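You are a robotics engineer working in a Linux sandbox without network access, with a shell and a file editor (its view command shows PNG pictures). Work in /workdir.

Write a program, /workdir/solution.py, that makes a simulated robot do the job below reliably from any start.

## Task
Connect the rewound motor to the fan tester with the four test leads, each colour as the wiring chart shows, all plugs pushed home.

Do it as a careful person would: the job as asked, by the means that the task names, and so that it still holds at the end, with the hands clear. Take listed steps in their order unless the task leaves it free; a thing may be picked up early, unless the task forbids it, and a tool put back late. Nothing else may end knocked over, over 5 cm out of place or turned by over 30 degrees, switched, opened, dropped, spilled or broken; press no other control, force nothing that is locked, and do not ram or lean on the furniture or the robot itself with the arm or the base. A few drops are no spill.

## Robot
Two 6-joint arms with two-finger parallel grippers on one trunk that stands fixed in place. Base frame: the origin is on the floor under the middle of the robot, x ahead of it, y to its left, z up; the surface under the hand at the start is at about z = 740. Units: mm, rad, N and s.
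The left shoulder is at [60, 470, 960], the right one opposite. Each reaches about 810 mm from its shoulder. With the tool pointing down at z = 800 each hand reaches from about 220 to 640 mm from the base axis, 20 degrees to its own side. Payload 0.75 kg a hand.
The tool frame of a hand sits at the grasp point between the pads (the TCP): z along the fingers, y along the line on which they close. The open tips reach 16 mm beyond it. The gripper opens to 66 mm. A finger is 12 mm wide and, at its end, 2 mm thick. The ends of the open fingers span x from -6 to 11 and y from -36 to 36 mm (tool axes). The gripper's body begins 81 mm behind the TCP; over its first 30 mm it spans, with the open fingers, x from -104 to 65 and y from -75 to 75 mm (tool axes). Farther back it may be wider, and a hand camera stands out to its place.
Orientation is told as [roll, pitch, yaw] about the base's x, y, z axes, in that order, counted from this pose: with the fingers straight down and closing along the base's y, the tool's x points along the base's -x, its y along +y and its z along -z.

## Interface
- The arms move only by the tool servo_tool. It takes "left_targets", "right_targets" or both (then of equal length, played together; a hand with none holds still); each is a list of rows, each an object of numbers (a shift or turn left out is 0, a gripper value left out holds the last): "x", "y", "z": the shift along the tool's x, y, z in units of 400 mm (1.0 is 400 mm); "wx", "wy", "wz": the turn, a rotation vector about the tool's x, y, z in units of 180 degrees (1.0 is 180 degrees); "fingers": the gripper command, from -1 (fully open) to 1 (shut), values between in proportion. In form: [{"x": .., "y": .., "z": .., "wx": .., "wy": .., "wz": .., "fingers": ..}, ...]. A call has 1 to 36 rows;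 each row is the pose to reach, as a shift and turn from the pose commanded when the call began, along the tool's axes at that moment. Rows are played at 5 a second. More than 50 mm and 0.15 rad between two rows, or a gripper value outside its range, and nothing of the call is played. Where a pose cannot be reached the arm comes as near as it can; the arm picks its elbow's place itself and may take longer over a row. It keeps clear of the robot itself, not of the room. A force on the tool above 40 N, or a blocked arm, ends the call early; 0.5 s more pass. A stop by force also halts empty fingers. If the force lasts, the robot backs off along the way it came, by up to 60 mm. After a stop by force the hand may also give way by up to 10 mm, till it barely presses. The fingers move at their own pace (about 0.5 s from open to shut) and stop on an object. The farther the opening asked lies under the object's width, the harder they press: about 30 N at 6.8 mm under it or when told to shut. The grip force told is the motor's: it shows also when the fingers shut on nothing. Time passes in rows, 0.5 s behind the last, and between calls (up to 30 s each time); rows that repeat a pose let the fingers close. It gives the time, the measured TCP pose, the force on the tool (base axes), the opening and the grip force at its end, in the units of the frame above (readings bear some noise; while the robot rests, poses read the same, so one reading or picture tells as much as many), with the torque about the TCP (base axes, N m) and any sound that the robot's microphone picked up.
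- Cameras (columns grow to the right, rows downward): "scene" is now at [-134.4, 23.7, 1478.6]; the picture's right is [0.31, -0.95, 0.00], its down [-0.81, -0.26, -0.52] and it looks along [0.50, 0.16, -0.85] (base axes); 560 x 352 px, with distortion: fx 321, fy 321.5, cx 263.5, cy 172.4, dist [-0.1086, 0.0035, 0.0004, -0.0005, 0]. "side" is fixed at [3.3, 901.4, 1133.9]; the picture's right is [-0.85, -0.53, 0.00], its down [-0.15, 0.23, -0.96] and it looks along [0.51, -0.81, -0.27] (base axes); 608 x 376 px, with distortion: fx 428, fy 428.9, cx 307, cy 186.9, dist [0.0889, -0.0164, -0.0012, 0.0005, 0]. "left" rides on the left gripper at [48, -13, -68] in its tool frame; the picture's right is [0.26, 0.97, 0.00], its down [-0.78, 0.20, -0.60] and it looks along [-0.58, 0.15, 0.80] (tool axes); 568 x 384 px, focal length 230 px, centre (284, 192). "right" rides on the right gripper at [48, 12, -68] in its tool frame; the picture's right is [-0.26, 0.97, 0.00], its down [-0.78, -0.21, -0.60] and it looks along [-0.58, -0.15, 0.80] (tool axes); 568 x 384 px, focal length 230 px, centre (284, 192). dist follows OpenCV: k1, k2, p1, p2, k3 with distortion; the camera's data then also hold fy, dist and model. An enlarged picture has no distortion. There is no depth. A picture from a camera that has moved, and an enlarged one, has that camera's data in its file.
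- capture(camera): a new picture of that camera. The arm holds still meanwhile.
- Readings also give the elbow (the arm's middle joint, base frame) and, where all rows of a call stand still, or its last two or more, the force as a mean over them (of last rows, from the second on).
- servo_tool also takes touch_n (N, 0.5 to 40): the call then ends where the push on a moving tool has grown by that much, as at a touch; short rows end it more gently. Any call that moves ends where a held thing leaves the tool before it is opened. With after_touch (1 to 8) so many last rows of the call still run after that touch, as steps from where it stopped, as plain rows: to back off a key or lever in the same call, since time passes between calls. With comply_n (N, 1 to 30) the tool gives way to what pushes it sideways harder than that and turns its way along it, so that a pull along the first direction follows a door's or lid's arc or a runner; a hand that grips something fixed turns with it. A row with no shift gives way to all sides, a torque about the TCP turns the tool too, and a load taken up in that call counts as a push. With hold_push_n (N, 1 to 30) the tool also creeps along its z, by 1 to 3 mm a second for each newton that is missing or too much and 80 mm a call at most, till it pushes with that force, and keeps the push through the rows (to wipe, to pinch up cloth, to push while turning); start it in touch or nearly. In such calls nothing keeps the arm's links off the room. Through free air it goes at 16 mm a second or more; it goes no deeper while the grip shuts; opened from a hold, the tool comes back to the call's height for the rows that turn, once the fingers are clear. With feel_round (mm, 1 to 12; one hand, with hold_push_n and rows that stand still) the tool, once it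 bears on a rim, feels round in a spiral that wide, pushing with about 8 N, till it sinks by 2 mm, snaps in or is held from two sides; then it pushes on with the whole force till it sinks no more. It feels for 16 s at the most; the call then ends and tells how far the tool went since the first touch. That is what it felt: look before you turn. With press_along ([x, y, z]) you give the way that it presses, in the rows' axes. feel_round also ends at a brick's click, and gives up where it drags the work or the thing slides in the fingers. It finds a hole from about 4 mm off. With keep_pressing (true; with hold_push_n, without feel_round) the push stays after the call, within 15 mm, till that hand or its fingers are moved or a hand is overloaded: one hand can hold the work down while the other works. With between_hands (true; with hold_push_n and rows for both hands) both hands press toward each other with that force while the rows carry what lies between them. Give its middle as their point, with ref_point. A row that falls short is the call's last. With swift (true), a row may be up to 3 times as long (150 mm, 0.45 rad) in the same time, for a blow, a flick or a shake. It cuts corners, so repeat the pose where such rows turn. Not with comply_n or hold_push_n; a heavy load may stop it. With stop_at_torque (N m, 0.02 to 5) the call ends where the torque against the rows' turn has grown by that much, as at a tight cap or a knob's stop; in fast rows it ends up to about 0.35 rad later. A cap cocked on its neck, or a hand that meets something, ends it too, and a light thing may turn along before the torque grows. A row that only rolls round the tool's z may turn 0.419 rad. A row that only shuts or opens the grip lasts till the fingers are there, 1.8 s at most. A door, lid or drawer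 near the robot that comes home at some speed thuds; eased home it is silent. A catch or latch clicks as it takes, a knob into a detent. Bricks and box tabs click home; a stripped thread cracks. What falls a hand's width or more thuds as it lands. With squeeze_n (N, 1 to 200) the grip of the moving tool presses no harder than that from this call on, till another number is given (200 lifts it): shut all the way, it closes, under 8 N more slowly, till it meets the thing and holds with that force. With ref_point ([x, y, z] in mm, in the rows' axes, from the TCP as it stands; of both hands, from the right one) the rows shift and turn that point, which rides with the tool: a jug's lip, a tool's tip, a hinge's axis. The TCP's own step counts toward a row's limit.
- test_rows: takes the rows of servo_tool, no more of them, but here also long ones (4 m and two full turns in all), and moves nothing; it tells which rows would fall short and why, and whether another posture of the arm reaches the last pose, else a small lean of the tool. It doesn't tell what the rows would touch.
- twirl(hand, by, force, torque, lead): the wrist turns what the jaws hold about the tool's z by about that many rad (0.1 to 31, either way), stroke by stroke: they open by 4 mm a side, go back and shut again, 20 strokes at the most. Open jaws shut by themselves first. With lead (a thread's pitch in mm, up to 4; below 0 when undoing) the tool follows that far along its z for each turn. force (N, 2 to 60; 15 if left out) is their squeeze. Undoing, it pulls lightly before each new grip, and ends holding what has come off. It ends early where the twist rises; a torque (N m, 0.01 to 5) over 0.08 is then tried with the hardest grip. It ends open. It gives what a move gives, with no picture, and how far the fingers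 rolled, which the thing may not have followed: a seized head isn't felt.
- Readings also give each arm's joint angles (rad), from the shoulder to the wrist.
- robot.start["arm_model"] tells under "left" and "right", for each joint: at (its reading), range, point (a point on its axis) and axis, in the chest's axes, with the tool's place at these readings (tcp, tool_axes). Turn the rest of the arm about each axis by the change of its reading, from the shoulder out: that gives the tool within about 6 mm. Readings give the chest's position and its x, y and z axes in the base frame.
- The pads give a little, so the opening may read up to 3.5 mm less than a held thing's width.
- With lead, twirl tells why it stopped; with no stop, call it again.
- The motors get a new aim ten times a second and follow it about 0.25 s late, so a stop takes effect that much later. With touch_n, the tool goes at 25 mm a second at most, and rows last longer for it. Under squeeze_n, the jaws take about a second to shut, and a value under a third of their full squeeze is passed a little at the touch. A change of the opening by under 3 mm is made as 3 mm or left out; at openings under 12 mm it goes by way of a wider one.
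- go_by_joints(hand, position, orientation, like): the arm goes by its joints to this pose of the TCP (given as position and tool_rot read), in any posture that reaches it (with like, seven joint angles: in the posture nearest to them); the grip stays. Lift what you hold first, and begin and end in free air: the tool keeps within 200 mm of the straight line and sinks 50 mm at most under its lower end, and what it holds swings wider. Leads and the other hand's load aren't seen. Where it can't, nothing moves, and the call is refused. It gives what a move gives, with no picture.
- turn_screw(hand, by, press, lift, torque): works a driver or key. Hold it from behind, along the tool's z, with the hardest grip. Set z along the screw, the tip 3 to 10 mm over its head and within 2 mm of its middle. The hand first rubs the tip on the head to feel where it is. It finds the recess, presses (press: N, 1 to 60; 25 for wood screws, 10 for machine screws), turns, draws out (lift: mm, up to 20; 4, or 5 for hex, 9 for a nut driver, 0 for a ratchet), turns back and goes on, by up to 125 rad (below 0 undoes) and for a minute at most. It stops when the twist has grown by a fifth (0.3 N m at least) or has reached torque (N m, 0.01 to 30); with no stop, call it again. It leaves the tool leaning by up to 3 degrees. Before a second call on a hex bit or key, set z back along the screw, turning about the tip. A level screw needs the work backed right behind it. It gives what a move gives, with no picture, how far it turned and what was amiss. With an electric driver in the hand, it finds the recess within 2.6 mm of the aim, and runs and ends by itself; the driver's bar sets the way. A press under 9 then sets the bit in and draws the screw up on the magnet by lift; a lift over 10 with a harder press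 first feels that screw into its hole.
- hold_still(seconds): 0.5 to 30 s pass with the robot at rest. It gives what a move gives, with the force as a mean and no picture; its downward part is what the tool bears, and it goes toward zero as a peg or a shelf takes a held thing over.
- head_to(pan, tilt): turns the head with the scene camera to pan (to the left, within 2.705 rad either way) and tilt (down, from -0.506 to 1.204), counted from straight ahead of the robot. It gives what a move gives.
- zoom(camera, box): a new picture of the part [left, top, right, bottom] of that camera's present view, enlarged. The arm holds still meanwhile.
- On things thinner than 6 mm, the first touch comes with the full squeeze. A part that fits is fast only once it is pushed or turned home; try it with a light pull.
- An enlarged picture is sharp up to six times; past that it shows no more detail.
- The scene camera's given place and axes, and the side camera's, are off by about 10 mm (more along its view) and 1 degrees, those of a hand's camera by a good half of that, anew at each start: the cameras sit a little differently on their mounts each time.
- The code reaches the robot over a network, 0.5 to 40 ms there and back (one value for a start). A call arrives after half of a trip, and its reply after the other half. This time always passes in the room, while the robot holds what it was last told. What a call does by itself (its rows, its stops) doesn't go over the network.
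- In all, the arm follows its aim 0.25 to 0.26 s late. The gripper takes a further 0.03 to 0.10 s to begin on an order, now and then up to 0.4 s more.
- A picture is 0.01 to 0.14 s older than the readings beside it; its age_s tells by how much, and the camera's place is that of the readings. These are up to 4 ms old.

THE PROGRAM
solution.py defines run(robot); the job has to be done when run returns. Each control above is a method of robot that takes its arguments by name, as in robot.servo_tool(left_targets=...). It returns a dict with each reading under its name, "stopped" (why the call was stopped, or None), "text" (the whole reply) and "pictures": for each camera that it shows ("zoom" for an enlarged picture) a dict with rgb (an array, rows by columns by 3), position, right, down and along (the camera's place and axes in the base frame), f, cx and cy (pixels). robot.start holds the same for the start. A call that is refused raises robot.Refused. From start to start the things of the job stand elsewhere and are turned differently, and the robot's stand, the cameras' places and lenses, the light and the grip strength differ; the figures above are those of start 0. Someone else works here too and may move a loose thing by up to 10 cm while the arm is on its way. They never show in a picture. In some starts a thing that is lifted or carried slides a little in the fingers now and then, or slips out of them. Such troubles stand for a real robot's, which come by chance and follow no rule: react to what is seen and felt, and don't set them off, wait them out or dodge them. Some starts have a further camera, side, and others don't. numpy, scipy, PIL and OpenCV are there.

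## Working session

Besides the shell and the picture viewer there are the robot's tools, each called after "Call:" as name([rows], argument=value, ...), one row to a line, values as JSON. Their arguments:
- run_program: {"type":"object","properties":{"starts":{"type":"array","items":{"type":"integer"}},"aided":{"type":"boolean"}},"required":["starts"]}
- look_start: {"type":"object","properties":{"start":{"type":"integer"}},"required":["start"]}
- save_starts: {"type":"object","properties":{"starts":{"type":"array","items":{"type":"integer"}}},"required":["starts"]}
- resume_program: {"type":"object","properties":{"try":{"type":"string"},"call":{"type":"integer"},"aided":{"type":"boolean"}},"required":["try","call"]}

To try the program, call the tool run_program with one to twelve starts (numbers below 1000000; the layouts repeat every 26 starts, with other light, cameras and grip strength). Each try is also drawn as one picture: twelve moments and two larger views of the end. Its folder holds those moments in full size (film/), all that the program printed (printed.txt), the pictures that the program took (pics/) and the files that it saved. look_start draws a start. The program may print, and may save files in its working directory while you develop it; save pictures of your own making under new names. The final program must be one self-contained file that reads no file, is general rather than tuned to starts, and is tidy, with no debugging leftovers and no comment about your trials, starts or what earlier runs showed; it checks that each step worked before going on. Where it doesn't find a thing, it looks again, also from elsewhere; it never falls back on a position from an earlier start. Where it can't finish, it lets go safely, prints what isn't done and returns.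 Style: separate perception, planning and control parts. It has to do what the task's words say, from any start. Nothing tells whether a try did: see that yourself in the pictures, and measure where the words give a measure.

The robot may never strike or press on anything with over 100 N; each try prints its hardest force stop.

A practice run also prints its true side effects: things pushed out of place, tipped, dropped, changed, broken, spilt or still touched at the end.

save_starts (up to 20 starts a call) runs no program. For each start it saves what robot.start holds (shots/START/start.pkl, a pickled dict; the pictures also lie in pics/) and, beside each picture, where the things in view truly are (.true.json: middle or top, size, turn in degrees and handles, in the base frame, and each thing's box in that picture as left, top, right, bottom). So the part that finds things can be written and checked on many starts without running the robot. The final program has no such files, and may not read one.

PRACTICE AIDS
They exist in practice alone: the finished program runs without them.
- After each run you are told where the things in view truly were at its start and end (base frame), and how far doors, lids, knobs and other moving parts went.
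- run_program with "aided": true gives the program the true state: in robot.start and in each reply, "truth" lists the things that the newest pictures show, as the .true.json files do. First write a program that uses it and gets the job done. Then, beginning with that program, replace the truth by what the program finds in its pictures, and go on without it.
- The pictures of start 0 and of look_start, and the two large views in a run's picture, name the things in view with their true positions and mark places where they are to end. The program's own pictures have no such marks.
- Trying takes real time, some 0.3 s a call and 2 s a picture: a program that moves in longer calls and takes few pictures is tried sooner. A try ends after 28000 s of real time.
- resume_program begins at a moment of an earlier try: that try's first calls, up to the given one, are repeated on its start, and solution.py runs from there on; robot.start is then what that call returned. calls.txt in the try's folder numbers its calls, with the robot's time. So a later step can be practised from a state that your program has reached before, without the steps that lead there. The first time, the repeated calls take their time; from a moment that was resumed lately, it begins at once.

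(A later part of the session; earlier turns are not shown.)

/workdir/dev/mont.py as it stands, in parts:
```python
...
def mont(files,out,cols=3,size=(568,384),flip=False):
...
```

```bash
cd /workdir/dev; cat src/c_plug.py src/d_panel.py
```

```text
# =================================================================================================
# Perception: plugs
# =================================================================================================

def wood_colour(view):
    """The bench top's colour in this view, by which all other colours are judged."""
    rgb = view.rgb[::3, ::3][view.clear[::3, ::3] > 0] + 4
    warm, cool = np.log(rgb[:, 0] / rgb[:, 1]), np.log(rgb[:, 2] / rgb[:, 1])
    woody = (warm > 0.08) & (warm < 0.55) & (cool < -0.08) & (cool > -0.6) & (rgb[:, 1] > 45)
    return np.median(rgb[woody], 0) if woody.sum() > 200 else np.array([140.0, 108.0, 82.0])


class Tints:
    """Redness, blueness and lightness of a view's pixels, counted from the wood's."""

    def __init__(self, view):
        logs = np.log(blurred(view.rgb, 0.8) + 4) - np.log(wood_colour(view)).astype(np.float32)
        self.red, self.blue, self.light = logs[..., 0] - logs[..., 1], logs[..., 2] - logs[..., 1], logs[..., 1]

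    def mask(self, colour):
        """From 0 to 1: how surely each pixel has this colour."""
        red, blue, light = self.red, self.blue, self.light
        if colour == "red":
            return ramp(red, 0.3, 0.6)
        if colour == "yellow":
            return ramp(-blue, 0.3, 0.6) * ramp(-red, -0.45, -0.25) * ramp(light, -0.9, -0.6)
        if colour == "blue":
            return ramp(blue, 0.4, 0.65) * ramp(-red, 0.25, 0.45)
        return ramp(blue - red, 0.05, 0.2) * ramp(-light, 0.2, 0.55) * ramp(red - blue, -1.1, -0.8)

    def relief(self, colour):
        """An image that stands higher on this colour than on wood."""
        if colour == "black":
            return 1.5 * (self.blue - self.red) - self.light
        return {"red": self.red, "yellow": -self.blue, "blue": 0.6 * (self.blue - self.red)}[colour]


def plug_match(view, mask, places, headings):
    """How well a plug lying at each of the places with each of the headings explains the mask."""
    sight = places.mean(0) - view.camera.position
    smear = sight[:2] / abs(sight[2]) * BODY_WIDTH / 2
    body = grid(np.linspace(-13, 13, 7), (-5, 0, 5))
    sleeve, pin = grid((-19, -22, -25), (0,)), grid((22, 26), (0,))
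    cord = grid((-34, -42), np.arange(-9, 10, 3))
    scores = np.empty((len(places), len(headings)))
    for index, heading in enumerate(headings):
        axes = turn("z", heading)[:, :2]
        ahead, aside = np.abs(smear @ axes[:2]) + (BODY_LENGTH / 2 + 2.5, BODY_WIDTH / 2 + 2.5)
        border = np.r_[grid(np.linspace(-12, 12, 5), (-aside, aside)), grid((ahead,), (-5, 5))]

        def seen(pattern):
            return view.warp(mask, places[:, None] + pattern @ axes.T)

        tail = seen(cord).reshape(len(places), 2, -1).max(2).mean(1)
        scores[:, index] = (seen(body).mean(1) - seen(border).mean(1)
                            + 0.15 * (seen(sleeve).mean(1) + tail) - 0.1 * seen(pin).mean(1))
    return scores


def find_plugs(view, colour, centre, extent):
    """Plugs of this colour on the bench within the extent about a centre, as (score, pose)."""
    mask = (Tints(view).mask(colour) * view.clear).astype(np.float32)
    xs, ys = (np.arange(c - e, c + e, 1.5) for c, e in zip(centre, extent))
    places = grid(xs, ys, (PLUG_Z,)).reshape(len(xs), len(ys), 3)
    top = view.warp(mask, places)
    blobs = blurred(top, 3.0) - blurred(top, 10.0)
    peaks = np.argwhere((blobs == ndimage.maximum_filter(blobs, 17)) & (blobs > 0.3))
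    plugs = []
    for peak in sorted(map(tuple, peaks), key=lambda at: -blobs[at])[:10]:
        place, heading = places[peak], 0.0
        for shifts, turns in ((np.arange(-9, 10, 3.0), np.arange(0, 360, 12.0)),
                              (np.arange(-3, 3.1, 1.0), np.arange(-10, 11, 2.5))):
            near, headings = place + grid(shifts, shifts, (0,)), heading + turns * DEG
            scores = ndimage.uniform_filter1d(plug_match(view, mask, near, headings), 3, axis=1, mode="nearest")
            at, angle = np.unravel_index(scores.argmax(), scores.shape)
            place, heading = near[at], headings[angle]
        plugs.append((scores.max(), level_pose(*place, wrapped(heading))))
    return best_apart(plugs, 0.7)


def best_apart(plugs, least_score):
    """The scored plugs that are good enough, best first, without repeats."""
    kept = []
    for score, pose in sorted(plugs, key=lambda plug: -plug[0]):
        if score > least_score and all(np.linalg.norm(pose.position - p.position) > 25 for _, p in kept):
            kept.append((score, pose))
    return kept


def fit_plug(view, colour, guess, spread, reaches):
    """Fit a plug's body and cable sleeve to a close view."""
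    image = Tints(view).relief(colour).astype(np.float32)

    def outline(pose):
        edges = []
        cord = turned_part((-BODY_LENGTH / 2 - SLEEVE_LENGTH + 1, 3.0), (-45, 8.0))
        for part, others in ((PLUG_BODY, (PLUG_PIN, PLUG_SLEEVE, cord)), (PLUG_SLEEVE, (PLUG_BODY, cord))):
            points, normals = convex_outline(view, pose, part, 0.5)
            covered = sum(view.silhouette(pose @ other, 0.5) for other in others)
            free = sample(covered, view.project(pose @ points)) < 0.1
            edges.append(Edges(view, image, points[free], normals[free], 0.08))
        return edges

    return fit_outline(outline, guess, spread, reaches)



def fit_held_plug(view, colour, held):
    """Fit the plug between the fingers, allowing for a slide. Poses are in the tool frame."""
    fits = [fit_plug(view, colour, view.tool @ held.stepped((ahead, 0, up, 0, 0, 0)),
                     (3, 0.3, 3, 0.005, 0.04, 0.005), (2.5, 1.5, 1, 1))
            for ahead, up in ((0, 0), (-5, 0), (5, 0), (0, -3), (0, 3))]
    best = max(fits, key=lambda fit: fit.count * fit.share)
    return Fit(view.tool.inverse @ best.pose, best.share, best.count)

# =================================================================================================
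# Perception: socket panels
# =================================================================================================

@dataclass
class Panel:
    """An instrument's socket panel: its pose, its print, and the colours plugged in, by socket."""
    name: str
    pose: Pose
    pattern: np.ndarray
    plugs: dict = field(default_factory=dict)


def brightness(view):
    """The logarithm of the red channel, in which the cream rings stand out best."""
    return np.log(blurred(view.rgb[..., 0], 0.7) + 4)


def circle(radius, count):
    """Points of a circle on a panel's face, about its origin."""
    angle = np.linspace(0, 2 * np.pi, count, endpoint=False)
    return radius * np.stack([0 * angle, np.cos(angle), np.sin(angle)], 1)


def find_socket_rows(view, centre, extent):
    """Rows of four sockets (dark holes amid even, light rings) near a place, as (score, pose)."""
    light = brightness(view)
    xs, ys = (np.arange(c - e, c + e, 1.0) for c, e in zip(centre, extent))
    places = grid(xs, ys, (SOCKET_Z,)).reshape(len(xs), len(ys), 3)
    ring = np.stack([view.warp(light, places + point) for point in circle(6.5, 10)])
    holes = np.clip(2 * ring.min(0) - ring.max(0) - view.warp(light, places), 0, 0.5)
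    holes = ndimage.maximum_filter(holes * (view.warp(view.clear, places) > 0.9), 3)
    headings = np.arange(-50, 50.1, 1.0) * DEG
    scores = np.zeros((len(headings),) + holes.shape, np.float32)
    for score, heading in zip(scores, headings):
        for y in SOCKET_Y:
            shift = np.array([[1, 0, -y * np.cos(heading)], [0, 1, y * np.sin(heading)]])
            score += cv2.warpAffine(holes, shift, holes.shape[::-1]) / 2
    scores, rows = ndimage.uniform_filter(scores, 3), []
    for _ in range(2):
        angle, i, j = np.unravel_index(scores.argmax(), scores.shape)
        rows.append((scores[angle, i, j], level_pose(*places[i, j], headings[angle])))
        scores[:, np.linalg.norm(places - places[i, j], axis=2) < 170] = 0
    return rows


def face_points(ys, zs):
    """Points of a panel's face as the rows and columns of a picture taken from the front."""
    return grid((0,), ys[::-1], zs[::-1]).reshape(len(ys), len(zs), 3).transpose(1, 0, 2)


def face_pattern(view, pose, margin):
    """The print about the sockets, 1 mm a pixel and freed of shading, and where it can be seen."""
    points = pose @ face_points(np.arange(-95.0 - margin, 96 + margin), np.arange(-15.0 - margin, 33 + margin))
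    seen = (view.warp(view.clear, points) > 0.9).astype(np.float32)
    light = np.sqrt(view.warp(view.rgb[..., 0], points)) * seen
    fine, coarse = (blurred(light, sigma) / (blurred(seen, sigma) + 1e-3) for sigma in (1.2, 5.0))
    return (fine - coarse) * seen, seen


def match_face(view, pattern, guess, reach=30):
    """Where a known panel's print shows near a guess: (correlation, pose)."""
    sight, best = guess.position - view.camera.position, (0.0, guess)
    for depth, roll in grid(np.arange(-0.15, 0.16, 0.03), np.arange(-12, 13, 2) * DEG):
        pose = guess.shifted(depth * sight) @ Pose(axes=turn("x", roll))
        image, seen = face_pattern(view, pose, reach)
        product, shown, power = (cv2.matchTemplate(first, second, cv2.TM_CCORR) for first, second in (
            (image, pattern), (seen, pattern ** 2), (image ** 2, np.ones_like(pattern))))
        scores = product / np.sqrt(np.maximum(shown, 0.5 * (pattern ** 2).sum()) * np.maximum(power, 1.0))
        row, column = np.unravel_index(scores.argmax(), scores.shape)
        if scores.max() > best[0]:
            best = (scores.max(), pose @ Pose((0, reach - column, reach - row)))
    return best


def fit_sockets(views, guess, spread, reaches, prior=None):
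    """Fit a panel's pose to its rings and holes, in views taken from one camera pose."""
    lights = [brightness(view) for view in views]

    def outline(pose):
        edges = []
        for radius, count, sign, step in ((RING_RADIUS, 48, 1, 0.05), (HOLE_RADIUS, 20, -1, 0.2)):
            outward = circle(1.0, count)
            for y, (view, light) in itertools.product(SOCKET_Y, zip(views, lights)):
                points = radius * outward + (0, y, 0)
                normals = outline_normals(view, pose, points, np.cross((1, 0, 0), outward), outward)
                edges.append(Edges(view, sign * light, points, normals, step))
        return edges

    return fit_outline(outline, guess, spread, reaches, prior)
```

```bash
cd /workdir/dev; cat src/h_kin.py src/i_plan.py src/m_arm.py
```

```text
# =================================================================================================
# Planning: the arms' kinematics
# =================================================================================================

SHOULDERS = {"left": np.array([60.0, 470.0, 960.0]), "right": np.array([60.0, -470.0, 960.0])}
UPPER_ARM, FOREARM, HAND_LENGTH = 305.8, 300.0, 200.0
JOINT_SLACK = np.array([0.008, 0.028, 0.02, 0.022, 0.012, 0.03])


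def joint_angles(side, pose):
    """Waist, upper arm's lean, elbow, forearm roll, wrist bend and wrist roll for a tool pose.

    Where the wrist lies out of reach, the arm is told as stretched toward it.
    """
    x, y, z = pose.position - HAND_LENGTH * pose.axes[:, 2] - SHOULDERS[side]
    span, waist, slope = np.linalg.norm((x, y, z)), np.arctan2(y, x), np.arctan2(np.hypot(x, y), z)
    raised, dropped = (np.arccos(np.clip((a * a + span * span - b * b) / (2 * a * span), -1, 1))
                       for a, b in ((UPPER_ARM, FOREARM), (FOREARM, UPPER_ARM)))
    hand = turn("zy", waist, slope + dropped).T @ pose.axes
    return np.array([waist, slope - raised, raised + dropped, np.arctan2(hand[1, 2], hand[0, 2]),
                     np.arccos(np.clip(hand[2, 2], -1, 1)), np.arctan2(hand[2, 1], -hand[2, 0])])


def arm_frames(side, joints):
    """The poses of elbow, wrist and tool at these joint angles."""
    waist, lean, elbow, *hand = joints
    upper = Pose(SHOULDERS[side], turn("zy", waist, lean)) @ Pose((0, 0, UPPER_ARM), turn("y", elbow))
    wrist = upper @ Pose((0, 0, FOREARM), turn("zyz", *hand))
    return upper, wrist, wrist @ Pose((0, 0, HAND_LENGTH))


def jacobian(side, pose):
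    """How the tool's position and its turn about the base's axes change with each joint."""
    joints = joint_angles(side, pose)
    here = arm_frames(side, joints)[2]
    steps = np.array([here.step_to(arm_frames(side, joints + nudge)[2]) for nudge in np.eye(6) * 1e-5]) / 1e-5
    return np.r_[here.axes @ steps.T[:3], here.axes @ steps.T[3:]]

# =================================================================================================
# Planning: grasps, approaches and routes
# =================================================================================================

JAW_GAP = 26.0
HOVER = 70.0
TILTS = np.array([20, 25, 30, 15, 35]) * DEG
ROLLS = np.arange(-40, 41, 5) * DEG


@dataclass
class Box:
    """An obstacle, by its lowest and highest corner in a pose's frame."""
    pose: Pose
    low: tuple
    high: tuple

    @property
    def corners(self):
        return self.pose @ grid(*zip(self.low, self.high))

    def distance(self, points):
        local = self.pose.inverse @ points
        return np.linalg.norm(np.maximum(np.maximum(self.low - local, local - self.high), 0), axis=-1).min()


ROBOT_DECK = Box(Pose(), (-400, -700, 0), (172, 700, 833))


def obstacles(panels):
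    """The robot's deck, the instruments and the plugs that stand in them."""
    boxes, foot = [ROBOT_DECK], BENCH_Z - SOCKET_Z
    for panel in panels:
        boxes += [Box(panel.pose, (near, -half, foot), (far, half, foot + top))
                  for near, far, half, top in INSTRUMENT_BLOCKS[panel.name]]
        boxes += [Box(panel.pose, (-42, SOCKET_Y[k] - 7, -7), (0, SOCKET_Y[k] + 7, 7)) for k in panel.plugs]
    return boxes


def block(low, high):
    """Points that fill a box, about 14 mm apart."""
    return grid(*[np.linspace(a, b, int((b - a) / 14) + 2) for a, b in zip(low, high)])


def hand_points(side):
    """Points that fill the fingers, and the rest of a hand with its cameras, in the tool frame."""
    fingers = [finger_corners(sign, JAW_GAP, back) for sign in (1, -1) for back in range(15, 100, 14)]
    camera = Pose((48, -13 if side == "left" else 13, -68), turn("y", -37 * DEG))
    body = [block((-36, -76, -112), (36, 76, -81)), block((-104, -24, -140), (65, 24, -94)),
            block((-32, -32, -225), (32, 32, -112)), camera @ block((-22, -26, -28), (22, 26, 2))]
    return np.concatenate(fingers), np.concatenate(body)


HAND_POINTS = {side: hand_points(side) for side in SIDES}


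def clearance(side, tool, boxes):
    """How far the hand and forearm keep from the boxes and from what lies on the bench.

    The fingers, which the camera guides, count as farther off than they are.
    """
    elbow, wrist, _ = arm_frames(side, joint_angles(side, tool))
    forearm = np.linspace(wrist.position, elbow.position, 12)
    fingers, body = (tool @ points for points in HAND_POINTS[side])
    return min(body[:, 2].min() - BENCH_Z - 6,
               *(min(box.distance(fingers) + 8, box.distance(body), box.distance(forearm) - 35) for box in boxes))


def strain(side, tool):
    """0 for a pose well within the arm's joint ranges, rising to infinity at their ends."""
    waist, lean, elbow, forearm_roll, bend, wrist_roll = joint_angles(side, tool)
    room = np.array([elbow - 0.33, 1.39 - lean, 2.8 - elbow, bend - 0.15, 2.15 - bend,
                     2.4 - abs(forearm_roll), 2.98 - abs(wrist_roll), 1.9 - abs(waist)])
    return np.inf if room.min() < 0 else (ramp(-room, -0.3, 0) ** 2).sum() * 3


def risk(side, tools, boxes):
    """The cost of working at these tool poses: infinite if one can't be reached or collides."""
    cost = max(strain(side, tool) for tool in tools)
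    if cost == np.inf:
        return cost
    gap = min(clearance(side, tool, boxes) for tool in tools)
    return np.inf if gap < 5 else cost + 8 * ramp(-gap, -26, -5) ** 2


@dataclass
class Grasp:
    """How a hand takes a lying plug: leaning back over the cable (tilt) and aside (roll)."""
    side: str
    tilt: float
    roll: float = 0.0
    skew: float = 0.0

    def tool(self, plug, above=0.0):
        """The tool's pose with the open fingers astride the plug, or this far above that."""
        tips = (-1.0, 0, above - 3.0 + JAW_GAP / 2 * abs(np.sin(self.roll)))
        lean = turn("zxy", self.skew, self.roll, -self.tilt) @ TOOL_DOWN
        return plug @ Pose(tips, lean) @ Pose((0, 0, -FINGER_END))

    @property
    def held(self):
        """The plug's pose in the tool frame once the fingers have closed and squared it up."""
        return Grasp(self.side, self.tilt).tool(Pose()).inverse


def facing(panel_pose, socket, roll, gap, above=0.0):
    """The pose of a plug that points at a socket with its tip this gap before the face."""
    return panel_pose @ Pose((-PIN_TIP - gap, SOCKET_Y[socket], above), turn("x", roll))


def lookout(panel_pose, socket, roll):
    """The pose of a held plug from which the hand's camera sees the whole row of sockets."""
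    return facing(panel_pose, socket, roll, 40.0, 95.0)


def plan_insertion(side, held, panel, socket, boxes):
    """The best roll about the pin for bringing a plug so held into a socket: (cost, roll)."""
    options = []
    for roll in ROLLS:
        plugs = [facing(panel.pose, socket, roll, gap) for gap in (-PIN_LENGTH - 3, 15)]
        tools = [plug @ held.inverse for plug in plugs + [lookout(panel.pose, socket, roll)]]
        options.append((risk(side, tools, boxes) + (roll / (30 * DEG)) ** 2, roll))
    return min(options)


def plan_grasp(side, tilt, plug, boxes):
    """The best way for a hand to take a lying plug at this tilt: (cost, grasp)."""
    options = []
    for roll, skew in grid(ROLLS, np.array([0, -15, 15, -30, 30]) * DEG):
        cost = (roll / (20 * DEG)) ** 2 + (skew / (14 * DEG)) ** 2
        if not options or cost < min(option[0] for option in options):
            grasp = Grasp(side, tilt, roll, skew)
            options.append((cost + risk(side, [grasp.tool(plug, up) for up in (0, 35, HOVER)], boxes), grasp))
    return min(options, key=lambda option: option[0])


def plan_connection(plug, panel, socket, boxes):
    """The grasps with which a plug can be brought straight into a socket, best first."""
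    options = []
    for side, tilt in itertools.product(SIDES, TILTS):
        cost, roll = plan_insertion(side, Grasp(side, tilt).held, panel, socket, boxes)
        if cost < np.inf:
            grasp_cost, grasp = plan_grasp(side, tilt, plug, boxes)
            options.append((cost + grasp_cost + ((tilt - TILTS[0]) / (8 * DEG)) ** 2, grasp, cost, roll))
    return sorted((option for option in options if option[0] < np.inf), key=lambda option: option[0])

# =================================================================================================
# Control: cameras and arms
# =================================================================================================

def zoom_on(robot, name, present, points):
    """An enlarged picture of the part of a camera's present view that holds the points."""
    pixels = np.clip(present.project(points), 0, present.size)
    low, high = pixels.min(0), pixels.max(0)
    extent = present.size * np.clip(((high - low) / present.size).max(), 1 / 6, 1.0)
    corner = np.clip((low + high - extent) / 2, 0, present.size - extent)
    return robot.zoom(camera=name, box=[int(v) for v in np.r_[corner, corner + extent]])["pictures"]["zoom"]


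class Arm:
    """One arm with its gripper and camera. Every move is counted from the measured pose.

    The hand is truly turned a few degrees from its reading; twist holds that turn as last seen.
    """

    def __init__(self, robot, side):
        self.robot, self.side, self.twist = robot, side, Pose()
        self.read(robot.start)
        self.lens = robot.start["pictures"][side]
        self.mount = self.stated_mount = self.reading.inverse @ View(self.lens).camera

    @property
    def pose(self):
        return self.reading @ self.twist

    def read(self, reply):
        axes = Rotation.from_euler("xyz", reply[f"{self.side}_tool_rot"]).as_matrix() @ TOOL_DOWN
        self.reading = Pose(reply[f"{self.side}_position"], axes)
        self.opening = reply[f"{self.side}_grip_width"]
        self.force = np.array(reply[f"{self.side}_contact_force"], float)
        self.reply = reply
        return reply

    def calibrate(self):
        """Find where the hand's camera truly sits. The fingers have to be open."""
        picture = self.robot.capture(camera=self.side)["pictures"][self.side]
        self.mount, share = calibrate_hand_camera(picture, View(picture).camera @ self.stated_mount.inverse,
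                                                  self.opening)
        return share

    def true_up(self, seen, axes):
        """Correct the twist so that a thing seen at this pose gets its known axes; returns its pose."""
        relative = self.pose.inverse @ seen
        self.twist = Pose(axes=self.reading.axes.T @ axes @ relative.axes.T)
        return self.pose @ relative

    def look(self, points=None):
        """A view from the hand's camera: all of it, or enlarged about the points."""
        if points is None:
            picture = self.robot.capture(camera=self.side)["pictures"][self.side]
        else:
            picture = zoom_on(self.robot, self.side, View(self.lens, self.pose @ self.mount), points)
        self.reading = View(picture).camera @ self.stated_mount.inverse
        return View(picture, self.pose @ self.mount, self.pose, self.opening)

    def play(self, poses, opening=None, **options):
        """Play up to 36 poses as rows. Returns why the call was stopped, or None."""
        rows = []
        for pose in poses:
            step = self.reading.step_to(pose @ self.twist.inverse) / np.repeat((400, np.pi), 3)
            rows.append(dict(zip(("x", "y", "z", "wx", "wy", "wz"), step.tolist())))
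            if opening is not None:
                rows[-1]["fingers"] = float(np.clip(1 - opening / 33, -1, 1))
        return self.read(self.robot.servo_tool(**{f"{self.side}_targets": rows}, **options))["stopped"]

    def move(self, goal, stride=30.0, opening=None, **options):
        """Go straight to a near pose, in rows no longer than the stride."""
        step = self.pose.step_to(goal)
        count = int(max(np.linalg.norm(step[:3]) / stride, np.linalg.norm(step[3:]) / 0.12)) + 1
        count = min(count, 36)
        return self.play([self.pose.stepped(step * (k + 1) / count) for k in range(count)], opening, **options)

    def settle(self, goal, tolerance=1.0, tries=6):
        """Go to a near pose, and nudge the soft joints on till the readings agree with it."""
        for _ in range(tries):
            step = self.pose.step_to(goal)
            if np.linalg.norm(step[:3]) < tolerance and np.linalg.norm(step[3:]) < 0.02:
                return True
            if self.move(goal, 15.0):
                break
        return False

    def grip(self, opening):
        self.play([self.pose] * 4, opening)

    def edge_to(self, goal, onward):
        """Go to a near pose so that every joint comes in from the side that a move onward needs.

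        The joints' friction then holds them all back alike each time, and they go on without slack.
        """
        joints = joint_angles(self.side, goal)
        lead = wrapped(joint_angles(self.side, goal.shifted(4 * onward)) - joints)
        run_up = lead + np.where(lead < 0, -1, 1) * JOINT_SLACK
        return self.play([arm_frames(self.side, joints - part * run_up)[2] for part in (1, 1, 0.5, 0.15, 0)])
```

```bash
cd /workdir/dev; cat p1.py io_.py t4.py; cat e4.py ehead.py
```

```text
np.set_printoptions(precision=1,suppress=True,linewidth=220)
import pickle
def attitude(yaw,tilt,roll=0): return turn("zxy",yaw,roll,-tilt)@TOOL_DOWN
def travel(arm,goal,opening=None):
    for _ in range(2):
        step=arm.pose.step_to(goal)
        arm.move(goal,40,opening)
def things(r):
    t=r['truth']; return t['things'] if isinstance(t,dict) else t
def truepanel(t):
    h=(t['yaw']+90)*DEG; d=72.5 if 'motor' in t['name'] else 65
    return level_pose(*t['centre'][:2],785,h)@Pose((-d,0,0))
def box(c,r): return c+grid(*[(-r,r)]*3)
def fmt(s): return f"{s[:3]} {s[3:]/DEG}"
N=[0]
def dbg(view,name,clouds):
    im=view.rgb.astype(np.uint8).copy()
    for pts in clouds:
        for p in view.project(pts): cv2.circle(im,(int(round(p[0]*16)),int(round(p[1]*16))),8,(0,255,0),-1,shift=4)
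    N[0]+=1; cv2.imwrite(f"d{N[0]:02d}_{name}.png",im[:,:,::-1])
def plugpts(view,pose): return [pose@convex_outline(view,pose,c,2.0)[0] for c in (PLUG_BODY,PLUG_PIN,PLUG_SLEEVE)]
def ringpts(pose): return [pose@(circle(r,n)+(0,y,0)) for y in SOCKET_Y for r,n in ((RING_RADIUS,24),(HOLE_RADIUS,8))]
def pick(arm,colour,plug,tilt):
    grasp=Pose((-2,0,0))@Pose((0,0,0),attitude(0,tilt))@Pose((0,0,-12.5))
    S=[]
    for up in (70,28,0):
        goal=(plug@grasp).shifted((0,0,up))
        if up==70: travel(arm,goal,28)
        elif up: arm.settle(goal,2,3)
        else:
            arm.settle(goal.shifted((0,0,12)),1.5,3)
            print(arm.move(goal.shifted((0,0,-8)),4,touch_n=4),arm.pose.position-goal.position,arm.force)
        if up==70:
            v=arm.look(box(plug.position,45))
            sc,plug=min(find_plugs(v,colour,plug.position[:2],(60,60)),key=lambda p:np.linalg.norm(p[1].position-plug.position))
            print('coarse',round(sc,2),plug.position)
        v=arm.look(box(plug.position,20))
        f=fit_plug(v,colour,plug,(10,10,8,.05,.05,.2) if up==70 else (4,4,3,.05,.05,.05),(4,2,1,1))
        p=f.pose.position
        print('fit',up,f.pose.position,Rotation.from_matrix(f.pose.axes).as_euler('ZXY')/DEG,round(f.share,2),f.count)
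        dbg(v,'plug',plugpts(v,f.pose)); seen=Pose(p,f.pose.axes); plug=level_pose(*p,f.pose.heading)
    held=arm.pose.inverse@seen
    print('low',fmt(grasp.inverse.step_to(held)))
    arm.grip(0); print('width',arm.opening)
    arm.move(arm.pose.shifted((0,0,70)),20)
    pitch=np.arctan2(held.axes[2,0],-held.axes[0,0])
    held=Pose(held.position*(1,0,1),attitude(0,pitch).T)
    v=arm.look(box(arm.pose@held.position,15))
    f=fit_held_plug(v,colour,held); held=f.pose; dbg(v,'held',plugpts(v,arm.pose@held))
    print('held',fmt(grasp.inverse.step_to(held)),round(f.share,2),f.count)
    return held
def hide_plug(v,pose):
    for c in (PLUG_BODY,PLUG_PIN,PLUG_SLEEVE): v.hide(pose@c,0.5)
def line_up(arm,colour,held,panel,pattern,true,k,roll=0):
    def at(panel,gap,up=0): return panel@Pose((-PIN_TIP-gap,SOCKET_Y[k],up),turn('x',roll))@held.inverse
    travel(arm,at(panel,35,95))
    v=arm.look(panel@grid((0,),(-110,110),(-35,45))); hide_plug(v,arm.pose@held)
    sc,g=match_face(v,pattern,panel)
    f=fit_sockets([v],g,(20,20,20,.1,.1,.1),(3,2,1,1),panel); dbg(v,'high',ringpts(f.pose)); panel=arm.true_up(f.pose,panel.axes)
    print('high',round(sc,2),fmt(true.step_to(panel)),'twist',fmt(Pose().step_to(arm.twist)),round(f.share,2),f.count)
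    for gap in (14,5):
        if gap==14: arm.settle(at(panel,gap),3.0,3)
        else:
            for i in range(5):
                arm.edge_to(at(panel,gap),panel.axes[:,0]); print(' edge',panel.inverse@(arm.pose@held@(PIN_TIP,0,0))-(-gap,SOCKET_Y[k],0),fmt(at(panel,gap).step_to(arm.pose)))
        w=arm.look(panel@grid((0,),(-85,85),(-15,15)))
        v=arm.look(box(arm.pose@held@(8,0,0),16))
        f=fit_held_plug(v,colour,held); new=f.pose; f.pose=arm.pose@new
        print('held again',fmt(held.step_to(new)),round(f.share,2),f.count); held=new
        hide_plug(v,f.pose); hide_plug(w,f.pose)
        g=fit_sockets([v,w],panel,(4,4,4,.015,.015,.015),(6,4,2,1,1)); dbg(v,'near',ringpts(g.pose)+plugpts(v,f.pose)); dbg(w,'wide',ringpts(g.pose))
        print('near',fmt(panel.step_to(g.pose)),round(g.share,2),g.count); panel=g.pose
        print('tip',panel.inverse@(arm.pose@held@(PIN_TIP,0,0))-(0,SOCKET_Y[k],0))
    return panel,held,at
def run(robot):
    L,R=Arm(robot,'left'),Arm(robot,'right')
    for a,s in ((L,1),(R,-1)):
        travel(a,Pose((360,s*400,950),TOOL_DOWN)); print(a.calibrate())
        travel(a,Pose((320,s*540,1000),TOOL_DOWN))
    robot.head_to(pan=0.08,tilt=0.8)
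    r=robot.capture(camera='scene'); T=things(r)+things(robot.start); base=View(r['pictures']['scene'])
    for arm,colour,name,k,roll,sg in ((L,'black','rewound motor',1,0,1),(R,'blue','fan tester',1,25*DEG,-1)):
        t=max([t for t in T if t['name']==colour+' test plug'],key=lambda t:sg*t['centre'][1])
        v=View(zoom_on(robot,'scene',base,box(np.array(t['centre']),90)))
        sc,plug=min(find_plugs(v,colour,t['centre'][:2],(60,60)),key=lambda p:np.linalg.norm(p[1].position-t['centre']))
        print('true plug',t['centre'])
        true=truepanel([t for t in T if t['name']==name][0])
        v=View(zoom_on(robot,'scene',base,true@grid((-20,20),(-120,120),(-30,45))))
        sp=fit_sockets([v],find_socket_rows(v,true.position[:2],(60,130))[0][1],(3,3,.3,.003,.003,.05),(2,1,1)).pose
        pattern=face_pattern(v,sp,0)[0]
        held=pick(arm,colour,plug,20*DEG)
        panel,held,at=line_up(arm,colour,held,sp,pattern,true,k,roll)
        def tip(): return panel.inverse@(arm.pose@held@(PIN_TIP,0,0))-(0,SOCKET_Y[k],0)
        arm.edge_to(at(panel,2),panel.axes[:,0]); print('tip',tip(),arm.force)
        arm.look(box(arm.pose@held@(8,0,0),16))
        st=arm.play([arm.pose]*8,hold_push_n=20,feel_round=4,press_along=(arm.reading.axes.T@true.axes[:,0]).tolist())
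        print('tip',tip(),arm.force,st); print(arm.reply['text'])
        arm.look(box(arm.pose@held@(8,0,0),16))
        r=robot.capture(camera='scene'); print([(t['name'],t['centre']) for t in things(r) if colour in t['name'] or t['name']==name])
        arm.move(arm.pose.shifted(-true.axes[:,0]*5),3); print('relaxed',tip(),arm.force)
        arm.grip(26); print('open',tip(),arm.force)
        arm.move(arm.pose@Pose((0,0,-60)))
        arm.look(box(true@(-10,SOCKET_Y[k],0),30))
        travel(arm,Pose((320,sg*540,1000),TOOL_DOWN))
        zoom_on(robot,'scene',base,box(true.position,5))
        r=robot.capture(camera='scene'); print([(t['name'],t['centre']) for t in things(r) if colour in t['name'] or t['name']==name])
import json, cv2, glob, numpy as np, pickle
def load(run,n):
    d=run if '/' in str(run) else sorted(glob.glob(f'/workdir/runs/{run}*'))[0]
    f=glob.glob(f'{d}/pics/{int(n):03d}_*.png')[0]
    return loadf(f)
def loadf(f):
    p=json.load(open(f[:-4]+'.json'))
    for k in ['position','right','down','along','dist']:
        if k in p: p[k]=np.array(p[k],float)
    p['rgb']=cv2.imread(f)[:,:,::-1].copy()
    return p
def start(s): return pickle.load(open(f'/workdir/shots/{s}/start.pkl','rb'))
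def things(s):
    th={}
    for f in glob.glob(f'/workdir/shots/{s}/pics/*.true.json'):
        for t in json.load(open(f))['things']: th[(t['name'],tuple(t['centre']))]=t
    return list(th.values())
def save(name,rgb,scale=1):
    if scale!=1: rgb=cv2.resize(rgb,None,fx=scale,fy=scale,interpolation=cv2.INTER_CUBIC)
    cv2.imwrite(f'/workdir/dev/v/{name}.png',rgb[:,:,::-1] if rgb.ndim==3 else rgb)
from io_ import *; from sol import *; from t2 import truepanel
import re,time
np.set_printoptions(precision=0,suppress=True,linewidth=200)
def layout(s):
    T=things(s); P={}
    for f in glob.glob(f'/workdir/runs/*_start{s}/*.txt'): pass
    for t in T:
        if t['name'] in('rewound motor','fan tester'):
            p=truepanel(t); p.position[2]=SOCKET_Z; n=t['name'].split()[1]; P[n]=Panel(n,p,None)
    L={}
    for c in COLOURS:
        lead=[t for t in T if t['name']==c+' test lead']; L[c]=[]
        for t in T:
            if t['name']==c+' test plug':
                ce=np.array(t['centre']); h=np.pi/2*np.sign(ce[1]-100)
                if lead:
                    k=min(np.array(lead[0]['corners']),key=lambda k:np.linalg.norm(k-ce))
                    if np.linalg.norm(k-ce)<35: h=np.arctan2(*(ce-k)[1::-1])
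                if all(np.linalg.norm(ce-p.position)>5 for p in L[c]): L[c].append(level_pose(*ce[:2],PLUG_Z,h))
    return P,L
W={'black':(1,0),'blue':(2,1),'yellow':(3,2),'red':(0,3)}
if __name__=='__main__':
  for s in range(20):
    P,L=layout(s); t0=time.time(); o=[]
    for c in COLOURS:
        for n,k in zip(('motor','tester'),W[c]):
            pl=[p for p in L[c] if (p.position[1]>100)==(n=='motor')]
            if n not in P or not pl: o.append('?'); continue
            r=plan_connection(pl[0],P[n],k,obstacles(P.values())); P[n].plugs[k]=c
            if not r: o.append(f'NONE{c[:3]}{pl[0].position[:2]}h{pl[0].heading/DEG:.0f}'); continue
            cost,g,ic,roll=r[0]
            o.append(f'{g.side[0]}{cost:.1f}'+(f'[t{g.tilt/DEG:.0f} r{g.roll/DEG:.0f} s{g.skew/DEG:.0f} i{roll/DEG:.0f}]' if cost>3 else ''))
    print(s,*o,f'{time.time()-t0:.0f}s')
K=np.array([60,250,270,25,70,10])*1000.
def run(robot):
    a=Bare(robot,'left'); n=np.array([np.cos(7*DEG),np.sin(7*DEG),0])
    state(robot,a,'start'); p0=a.pose.position; last=np.zeros(3)
    for F in range(4,34,2):
        want=F*n+(0,0,-0.6*F); d=want-last; last=want; J=jacobian('left',a.pose)
        dq=J.T@np.r_[d,np.cross((0,0,-12),d)]/K
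        g=arm_frames('left',joint_angles('left',a.pose)+dq)[2]
        a.move(g,10); state(robot,a,f"{F} {turn('z',-7*DEG)@(-a.force)} {np.array(a.reply['left_tool_rot'])/DEG}")
        if 'snap' in a.reply['text'] or a.reply['stopped'] or np.linalg.norm(a.pose.position-p0)>12: break

np.set_printoptions(precision=1,suppress=True,linewidth=220)
def things(r):
    t=r['truth']; return t['things'] if isinstance(t,dict) else t
class Bare(Arm):
    def __init__(s,robot,side):
        s.robot,s.side,s.twist=robot,side,Pose(); s.read(robot.start)
def state(robot,arm,tag):
    T=things(robot.capture(camera='scene'))
    heard=[l for l in arm.reply['text'].split('\n') if l.startswith('heard')]
    print(tag,arm.pose.position,'F',arm.force,[(t['name'][:5],t['centre'],t['yaw']) if 'motor' in t['name'] else t['centre'] for t in T if 'motor' in t['name'] or (t['name']=='black test plug' and t['centre'][1]>50)],heard,(arm.reply['stopped'] or '')[:90])
```

View /workdir/start0/pics/000_scene.png

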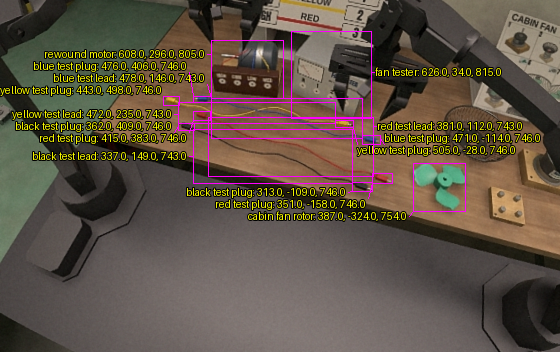

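```bash
cd /workdir/dev; cat mont.py dm.py t1.py t2.py t3.py; ls /workdir/runs; ls /workdir/runs/005_start1/pics; cat /workdir/runs/005_start1/calls.txt | cut -c1-200
```

```text
import sys, cv2, numpy as np, glob, os
def mont(files,out,cols=3,size=(568,384),flip=False):
    ims=[]
    for f in files:
        im=cv2.imread(f) if isinstance(f,str) else f
        if flip: im=im[::-1,::-1].copy()
        s=min(size[0]/im.shape[1],size[1]/im.shape[0])
        if abs(s-1)>0.03 or s<1: im=cv2.resize(im,(int(im.shape[1]*s),int(im.shape[0]*s)),interpolation=cv2.INTER_AREA)
        c=np.zeros((size[1],size[0],3),np.uint8); c[:im.shape[0],:im.shape[1]]=im[:size[1],:size[0]]
        if isinstance(f,str): cv2.putText(c,os.path.basename(f)[:-4],(3,size[1]-6),0,0.5,(0,255,255),1)
        ims.append(c)
    while len(ims)%cols: ims.append(np.zeros_like(ims[0]))
    cv2.imwrite(out,np.vstack([np.hstack(ims[i:i+cols]) for i in range(0,len(ims),cols)]))
if __name__=='__main__':
    run=sys.argv[1]; nums=sys.argv[2].split(',')
    d=glob.glob(f'/workdir/runs/{run}*')[0]
    files=[]
    for n in nums: files+=sorted(glob.glob(f'{d}/pics/{int(n):03d}_*.png'))
    cols=int(sys.argv[3]) if len(sys.argv)>3 else 3
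    sc=float(sys.argv[4]) if len(sys.argv)>4 else 1
    mont(files,'/workdir/dev/v/m.png',cols,(int(568*sc),int(384*sc)))
import sys,glob
from mont import mont
d=sorted(glob.glob(f'/workdir/runs/{sys.argv[1]}*'))[0]
fs=sorted(glob.glob(d+'/d[0-9]*_*.png'))
if len(sys.argv)>2 and sys.argv[2]!='all':
    sel=sys.argv[2].split(','); fs=[f for f in fs if any(s in f.split('/')[-1] for s in sel)]
cols=int(sys.argv[3]) if len(sys.argv)>3 else 3
sc=float(sys.argv[4]) if len(sys.argv)>4 else 1
mont(fs,'/workdir/dev/v/m.png',cols,(int(568*sc),int(384*sc)))
from io_ import *; from sol import *
import time
np.set_printoptions(precision=1,suppress=True,linewidth=200)
def toolpose(d,side): return Pose(d[side+'_position'],Rotation.from_euler('xyz',d[side+'_tool_rot']).as_matrix()@TOOL_DOWN)
if __name__=='__main__':
  A=[]
  for s in range(20):
    d=start(s)
    for side in SIDES:
        m,sh=calibrate_hand_camera(d['pictures'][side],toolpose(d,side),66.)
        st=toolpose(d,side).inverse@View(d['pictures'][side]).camera
        A.append(np.r_[m.position-st.position,Rotation.from_matrix(m.axes@st.axes.T).as_rotvec()/DEG,sh])
  A=np.array(A); print(A.mean(0),A.std(0),A[:,-1].min()); print(A[:4])
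  for s in range(1,13):
    T=things(s); t0=time.time(); res={c:[] for c in COLOURS}
    for n in (4,5):
        v=View(load(f'/workdir/runs/005_start{s}',n))
        for c in COLOURS: res[c]+=find_plugs(v,c,(410,80),(230,500))
    o=[]
    for c in COLOURS:
        for sc,p in best_apart(res[c],0.5):
            tr=[t for t in T if t['name']==c+' test plug']; t=min(tr,key=lambda t:np.linalg.norm(p.position-t['centre']))
            e=p.position-t['centre']
            o.append(f"{c[:3]}:{sc:.2f}({e[0]:.0f},{e[1]:.0f},{p.heading/DEG:.0f})")
    print(s,*o,f'{time.time()-t0:.1f}s')
from io_ import *; from sol import *; from t1 import toolpose
import time
np.set_printoptions(precision=1,suppress=True,linewidth=200)
def truepanel(t):
    h=(t['yaw']+90)*DEG; d=72.5 if 'motor' in t['name'] else 65
    return level_pose(*t['centre'][:2],785,h)@Pose((-d,0,0))
if __name__=='__main__':
  for s in range(1,13):
    T={t['name']:t for t in things(s)}
    for n,name in ((6,'rewound motor'),(7,'fan tester')):
        if name not in T: continue
        v=View(load(f'/workdir/runs/005_start{s}',n)); t0=time.time()
        rows=find_socket_rows(v,(520,80),(130,380)); tp=truepanel(T[name])
        sc,p=min(rows,key=lambda r:np.linalg.norm(r[1].position-tp.position))
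        f=fit_sockets(v,p,range(4),(3,3,0.3,0.02,0.02,0.05),(2,1,1))
        print(s,name[:5],[round(float(r[0]),2) for r in rows],p.position-tp.position,round((p.heading-tp.heading)/DEG,1),'fit',f.pose.position-tp.position,tp.step_to(f.pose)[3:]/DEG,round(f.share,2),f'{time.time()-t0:.1f}s')
from io_ import *; from sol import *; from t2 import truepanel
import sol
np.set_printoptions(precision=2,suppress=True,linewidth=200)
T={t['name']:t for t in things(0)}
ims=[]
for n,name,socks in ((13,'rewound motor',(0,1,2)),(22,'fan tester',(0,1,2,3))):
    v=View(load('002',n)); tp=truepanel(T[name])
    # coarse: hole centroids
    g=brightness(v)
    best=None
    for dy in np.arange(-24,25,4):
      for dz in np.arange(-24,25,4):
        f=fit_sockets(v,tp.shifted((0,dy,dz)),socks,(20,20,20,.1,.1,.1),(4,3,2,1))
        if best is None or f.count>best.count: best=f
    f=fit_sockets(v,best.pose,socks,(50,50,50,.3,.3,.3),(1,1,1))
    print(name,f.share,f.count,tp.step_to(f.pose)[:3],tp.step_to(f.pose)[3:]/DEG)
    for k in socks:
        rr=np.arange(0,13,0.1)
        prof=np.array([v.warp(np.log(v.rgb[...,0]+4),f.pose@(circle(r,60)+(0,SOCKET_Y[k],0))).mean() for r in rr])
        d=np.gradient(ndimage.gaussian_filter1d(prof,1))
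        print(k,'hole',rr[d[:60].argmax()],'ring',rr[60+d[60:].argmin()],prof[::5][:9])
    P=grid((0,),np.arange(95,-95,-.125),np.arange(25,-15,-.125)).reshape(1520,320,3).transpose(1,0,2)
    ims.append(v.warp(v.rgb,f.pose@P))
save('a',np.vstack(ims).astype(np.uint8))
002_start0
003_start0
004_start0
005_start1
005_start10
005_start11
005_start12
005_start2
005_start3
005_start4
005_start5
005_start6
005_start7
005_start8
005_start9
006_start0
006_start7
007_start3
008_start3
009_start3
010_start3
011_start3
012_start3
013_start3
014_start3
015_start3
016_start3
000_left.json
000_left.png
000_right.json
000_right.png
000_scene.json
000_scene.png
000_side.json
000_side.png
003_scene.json
003_scene.png
004_zoom.json
004_zoom.png
005_zoom.json
005_zoom.png
006_zoom.json
006_zoom.png
007_zoom.json
007_zoom.png
008_zoom.json
008_zoom.png
1 3.4 s servo_tool
2 4.5 s head_to
3 4.6 s capture
4 4.6 s zoom
5 4.7 s zoom
6 4.7 s zoom
7 4.7 s zoom
8 4.8 s zoom
```

```bash
cd /workdir/dev; python mont.py 005_start4 3,4,5,6,7,8 3 1; cp v/m.png v/m1.png; python - <<'E'
from mont import mont
mont([f'/workdir/runs/005_start{s}/pics/008_zoom.png' for s in range(1,13)],'/workdir/dev/v/m2.png',4,(448,282))
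E
```

```text
(no output)
```

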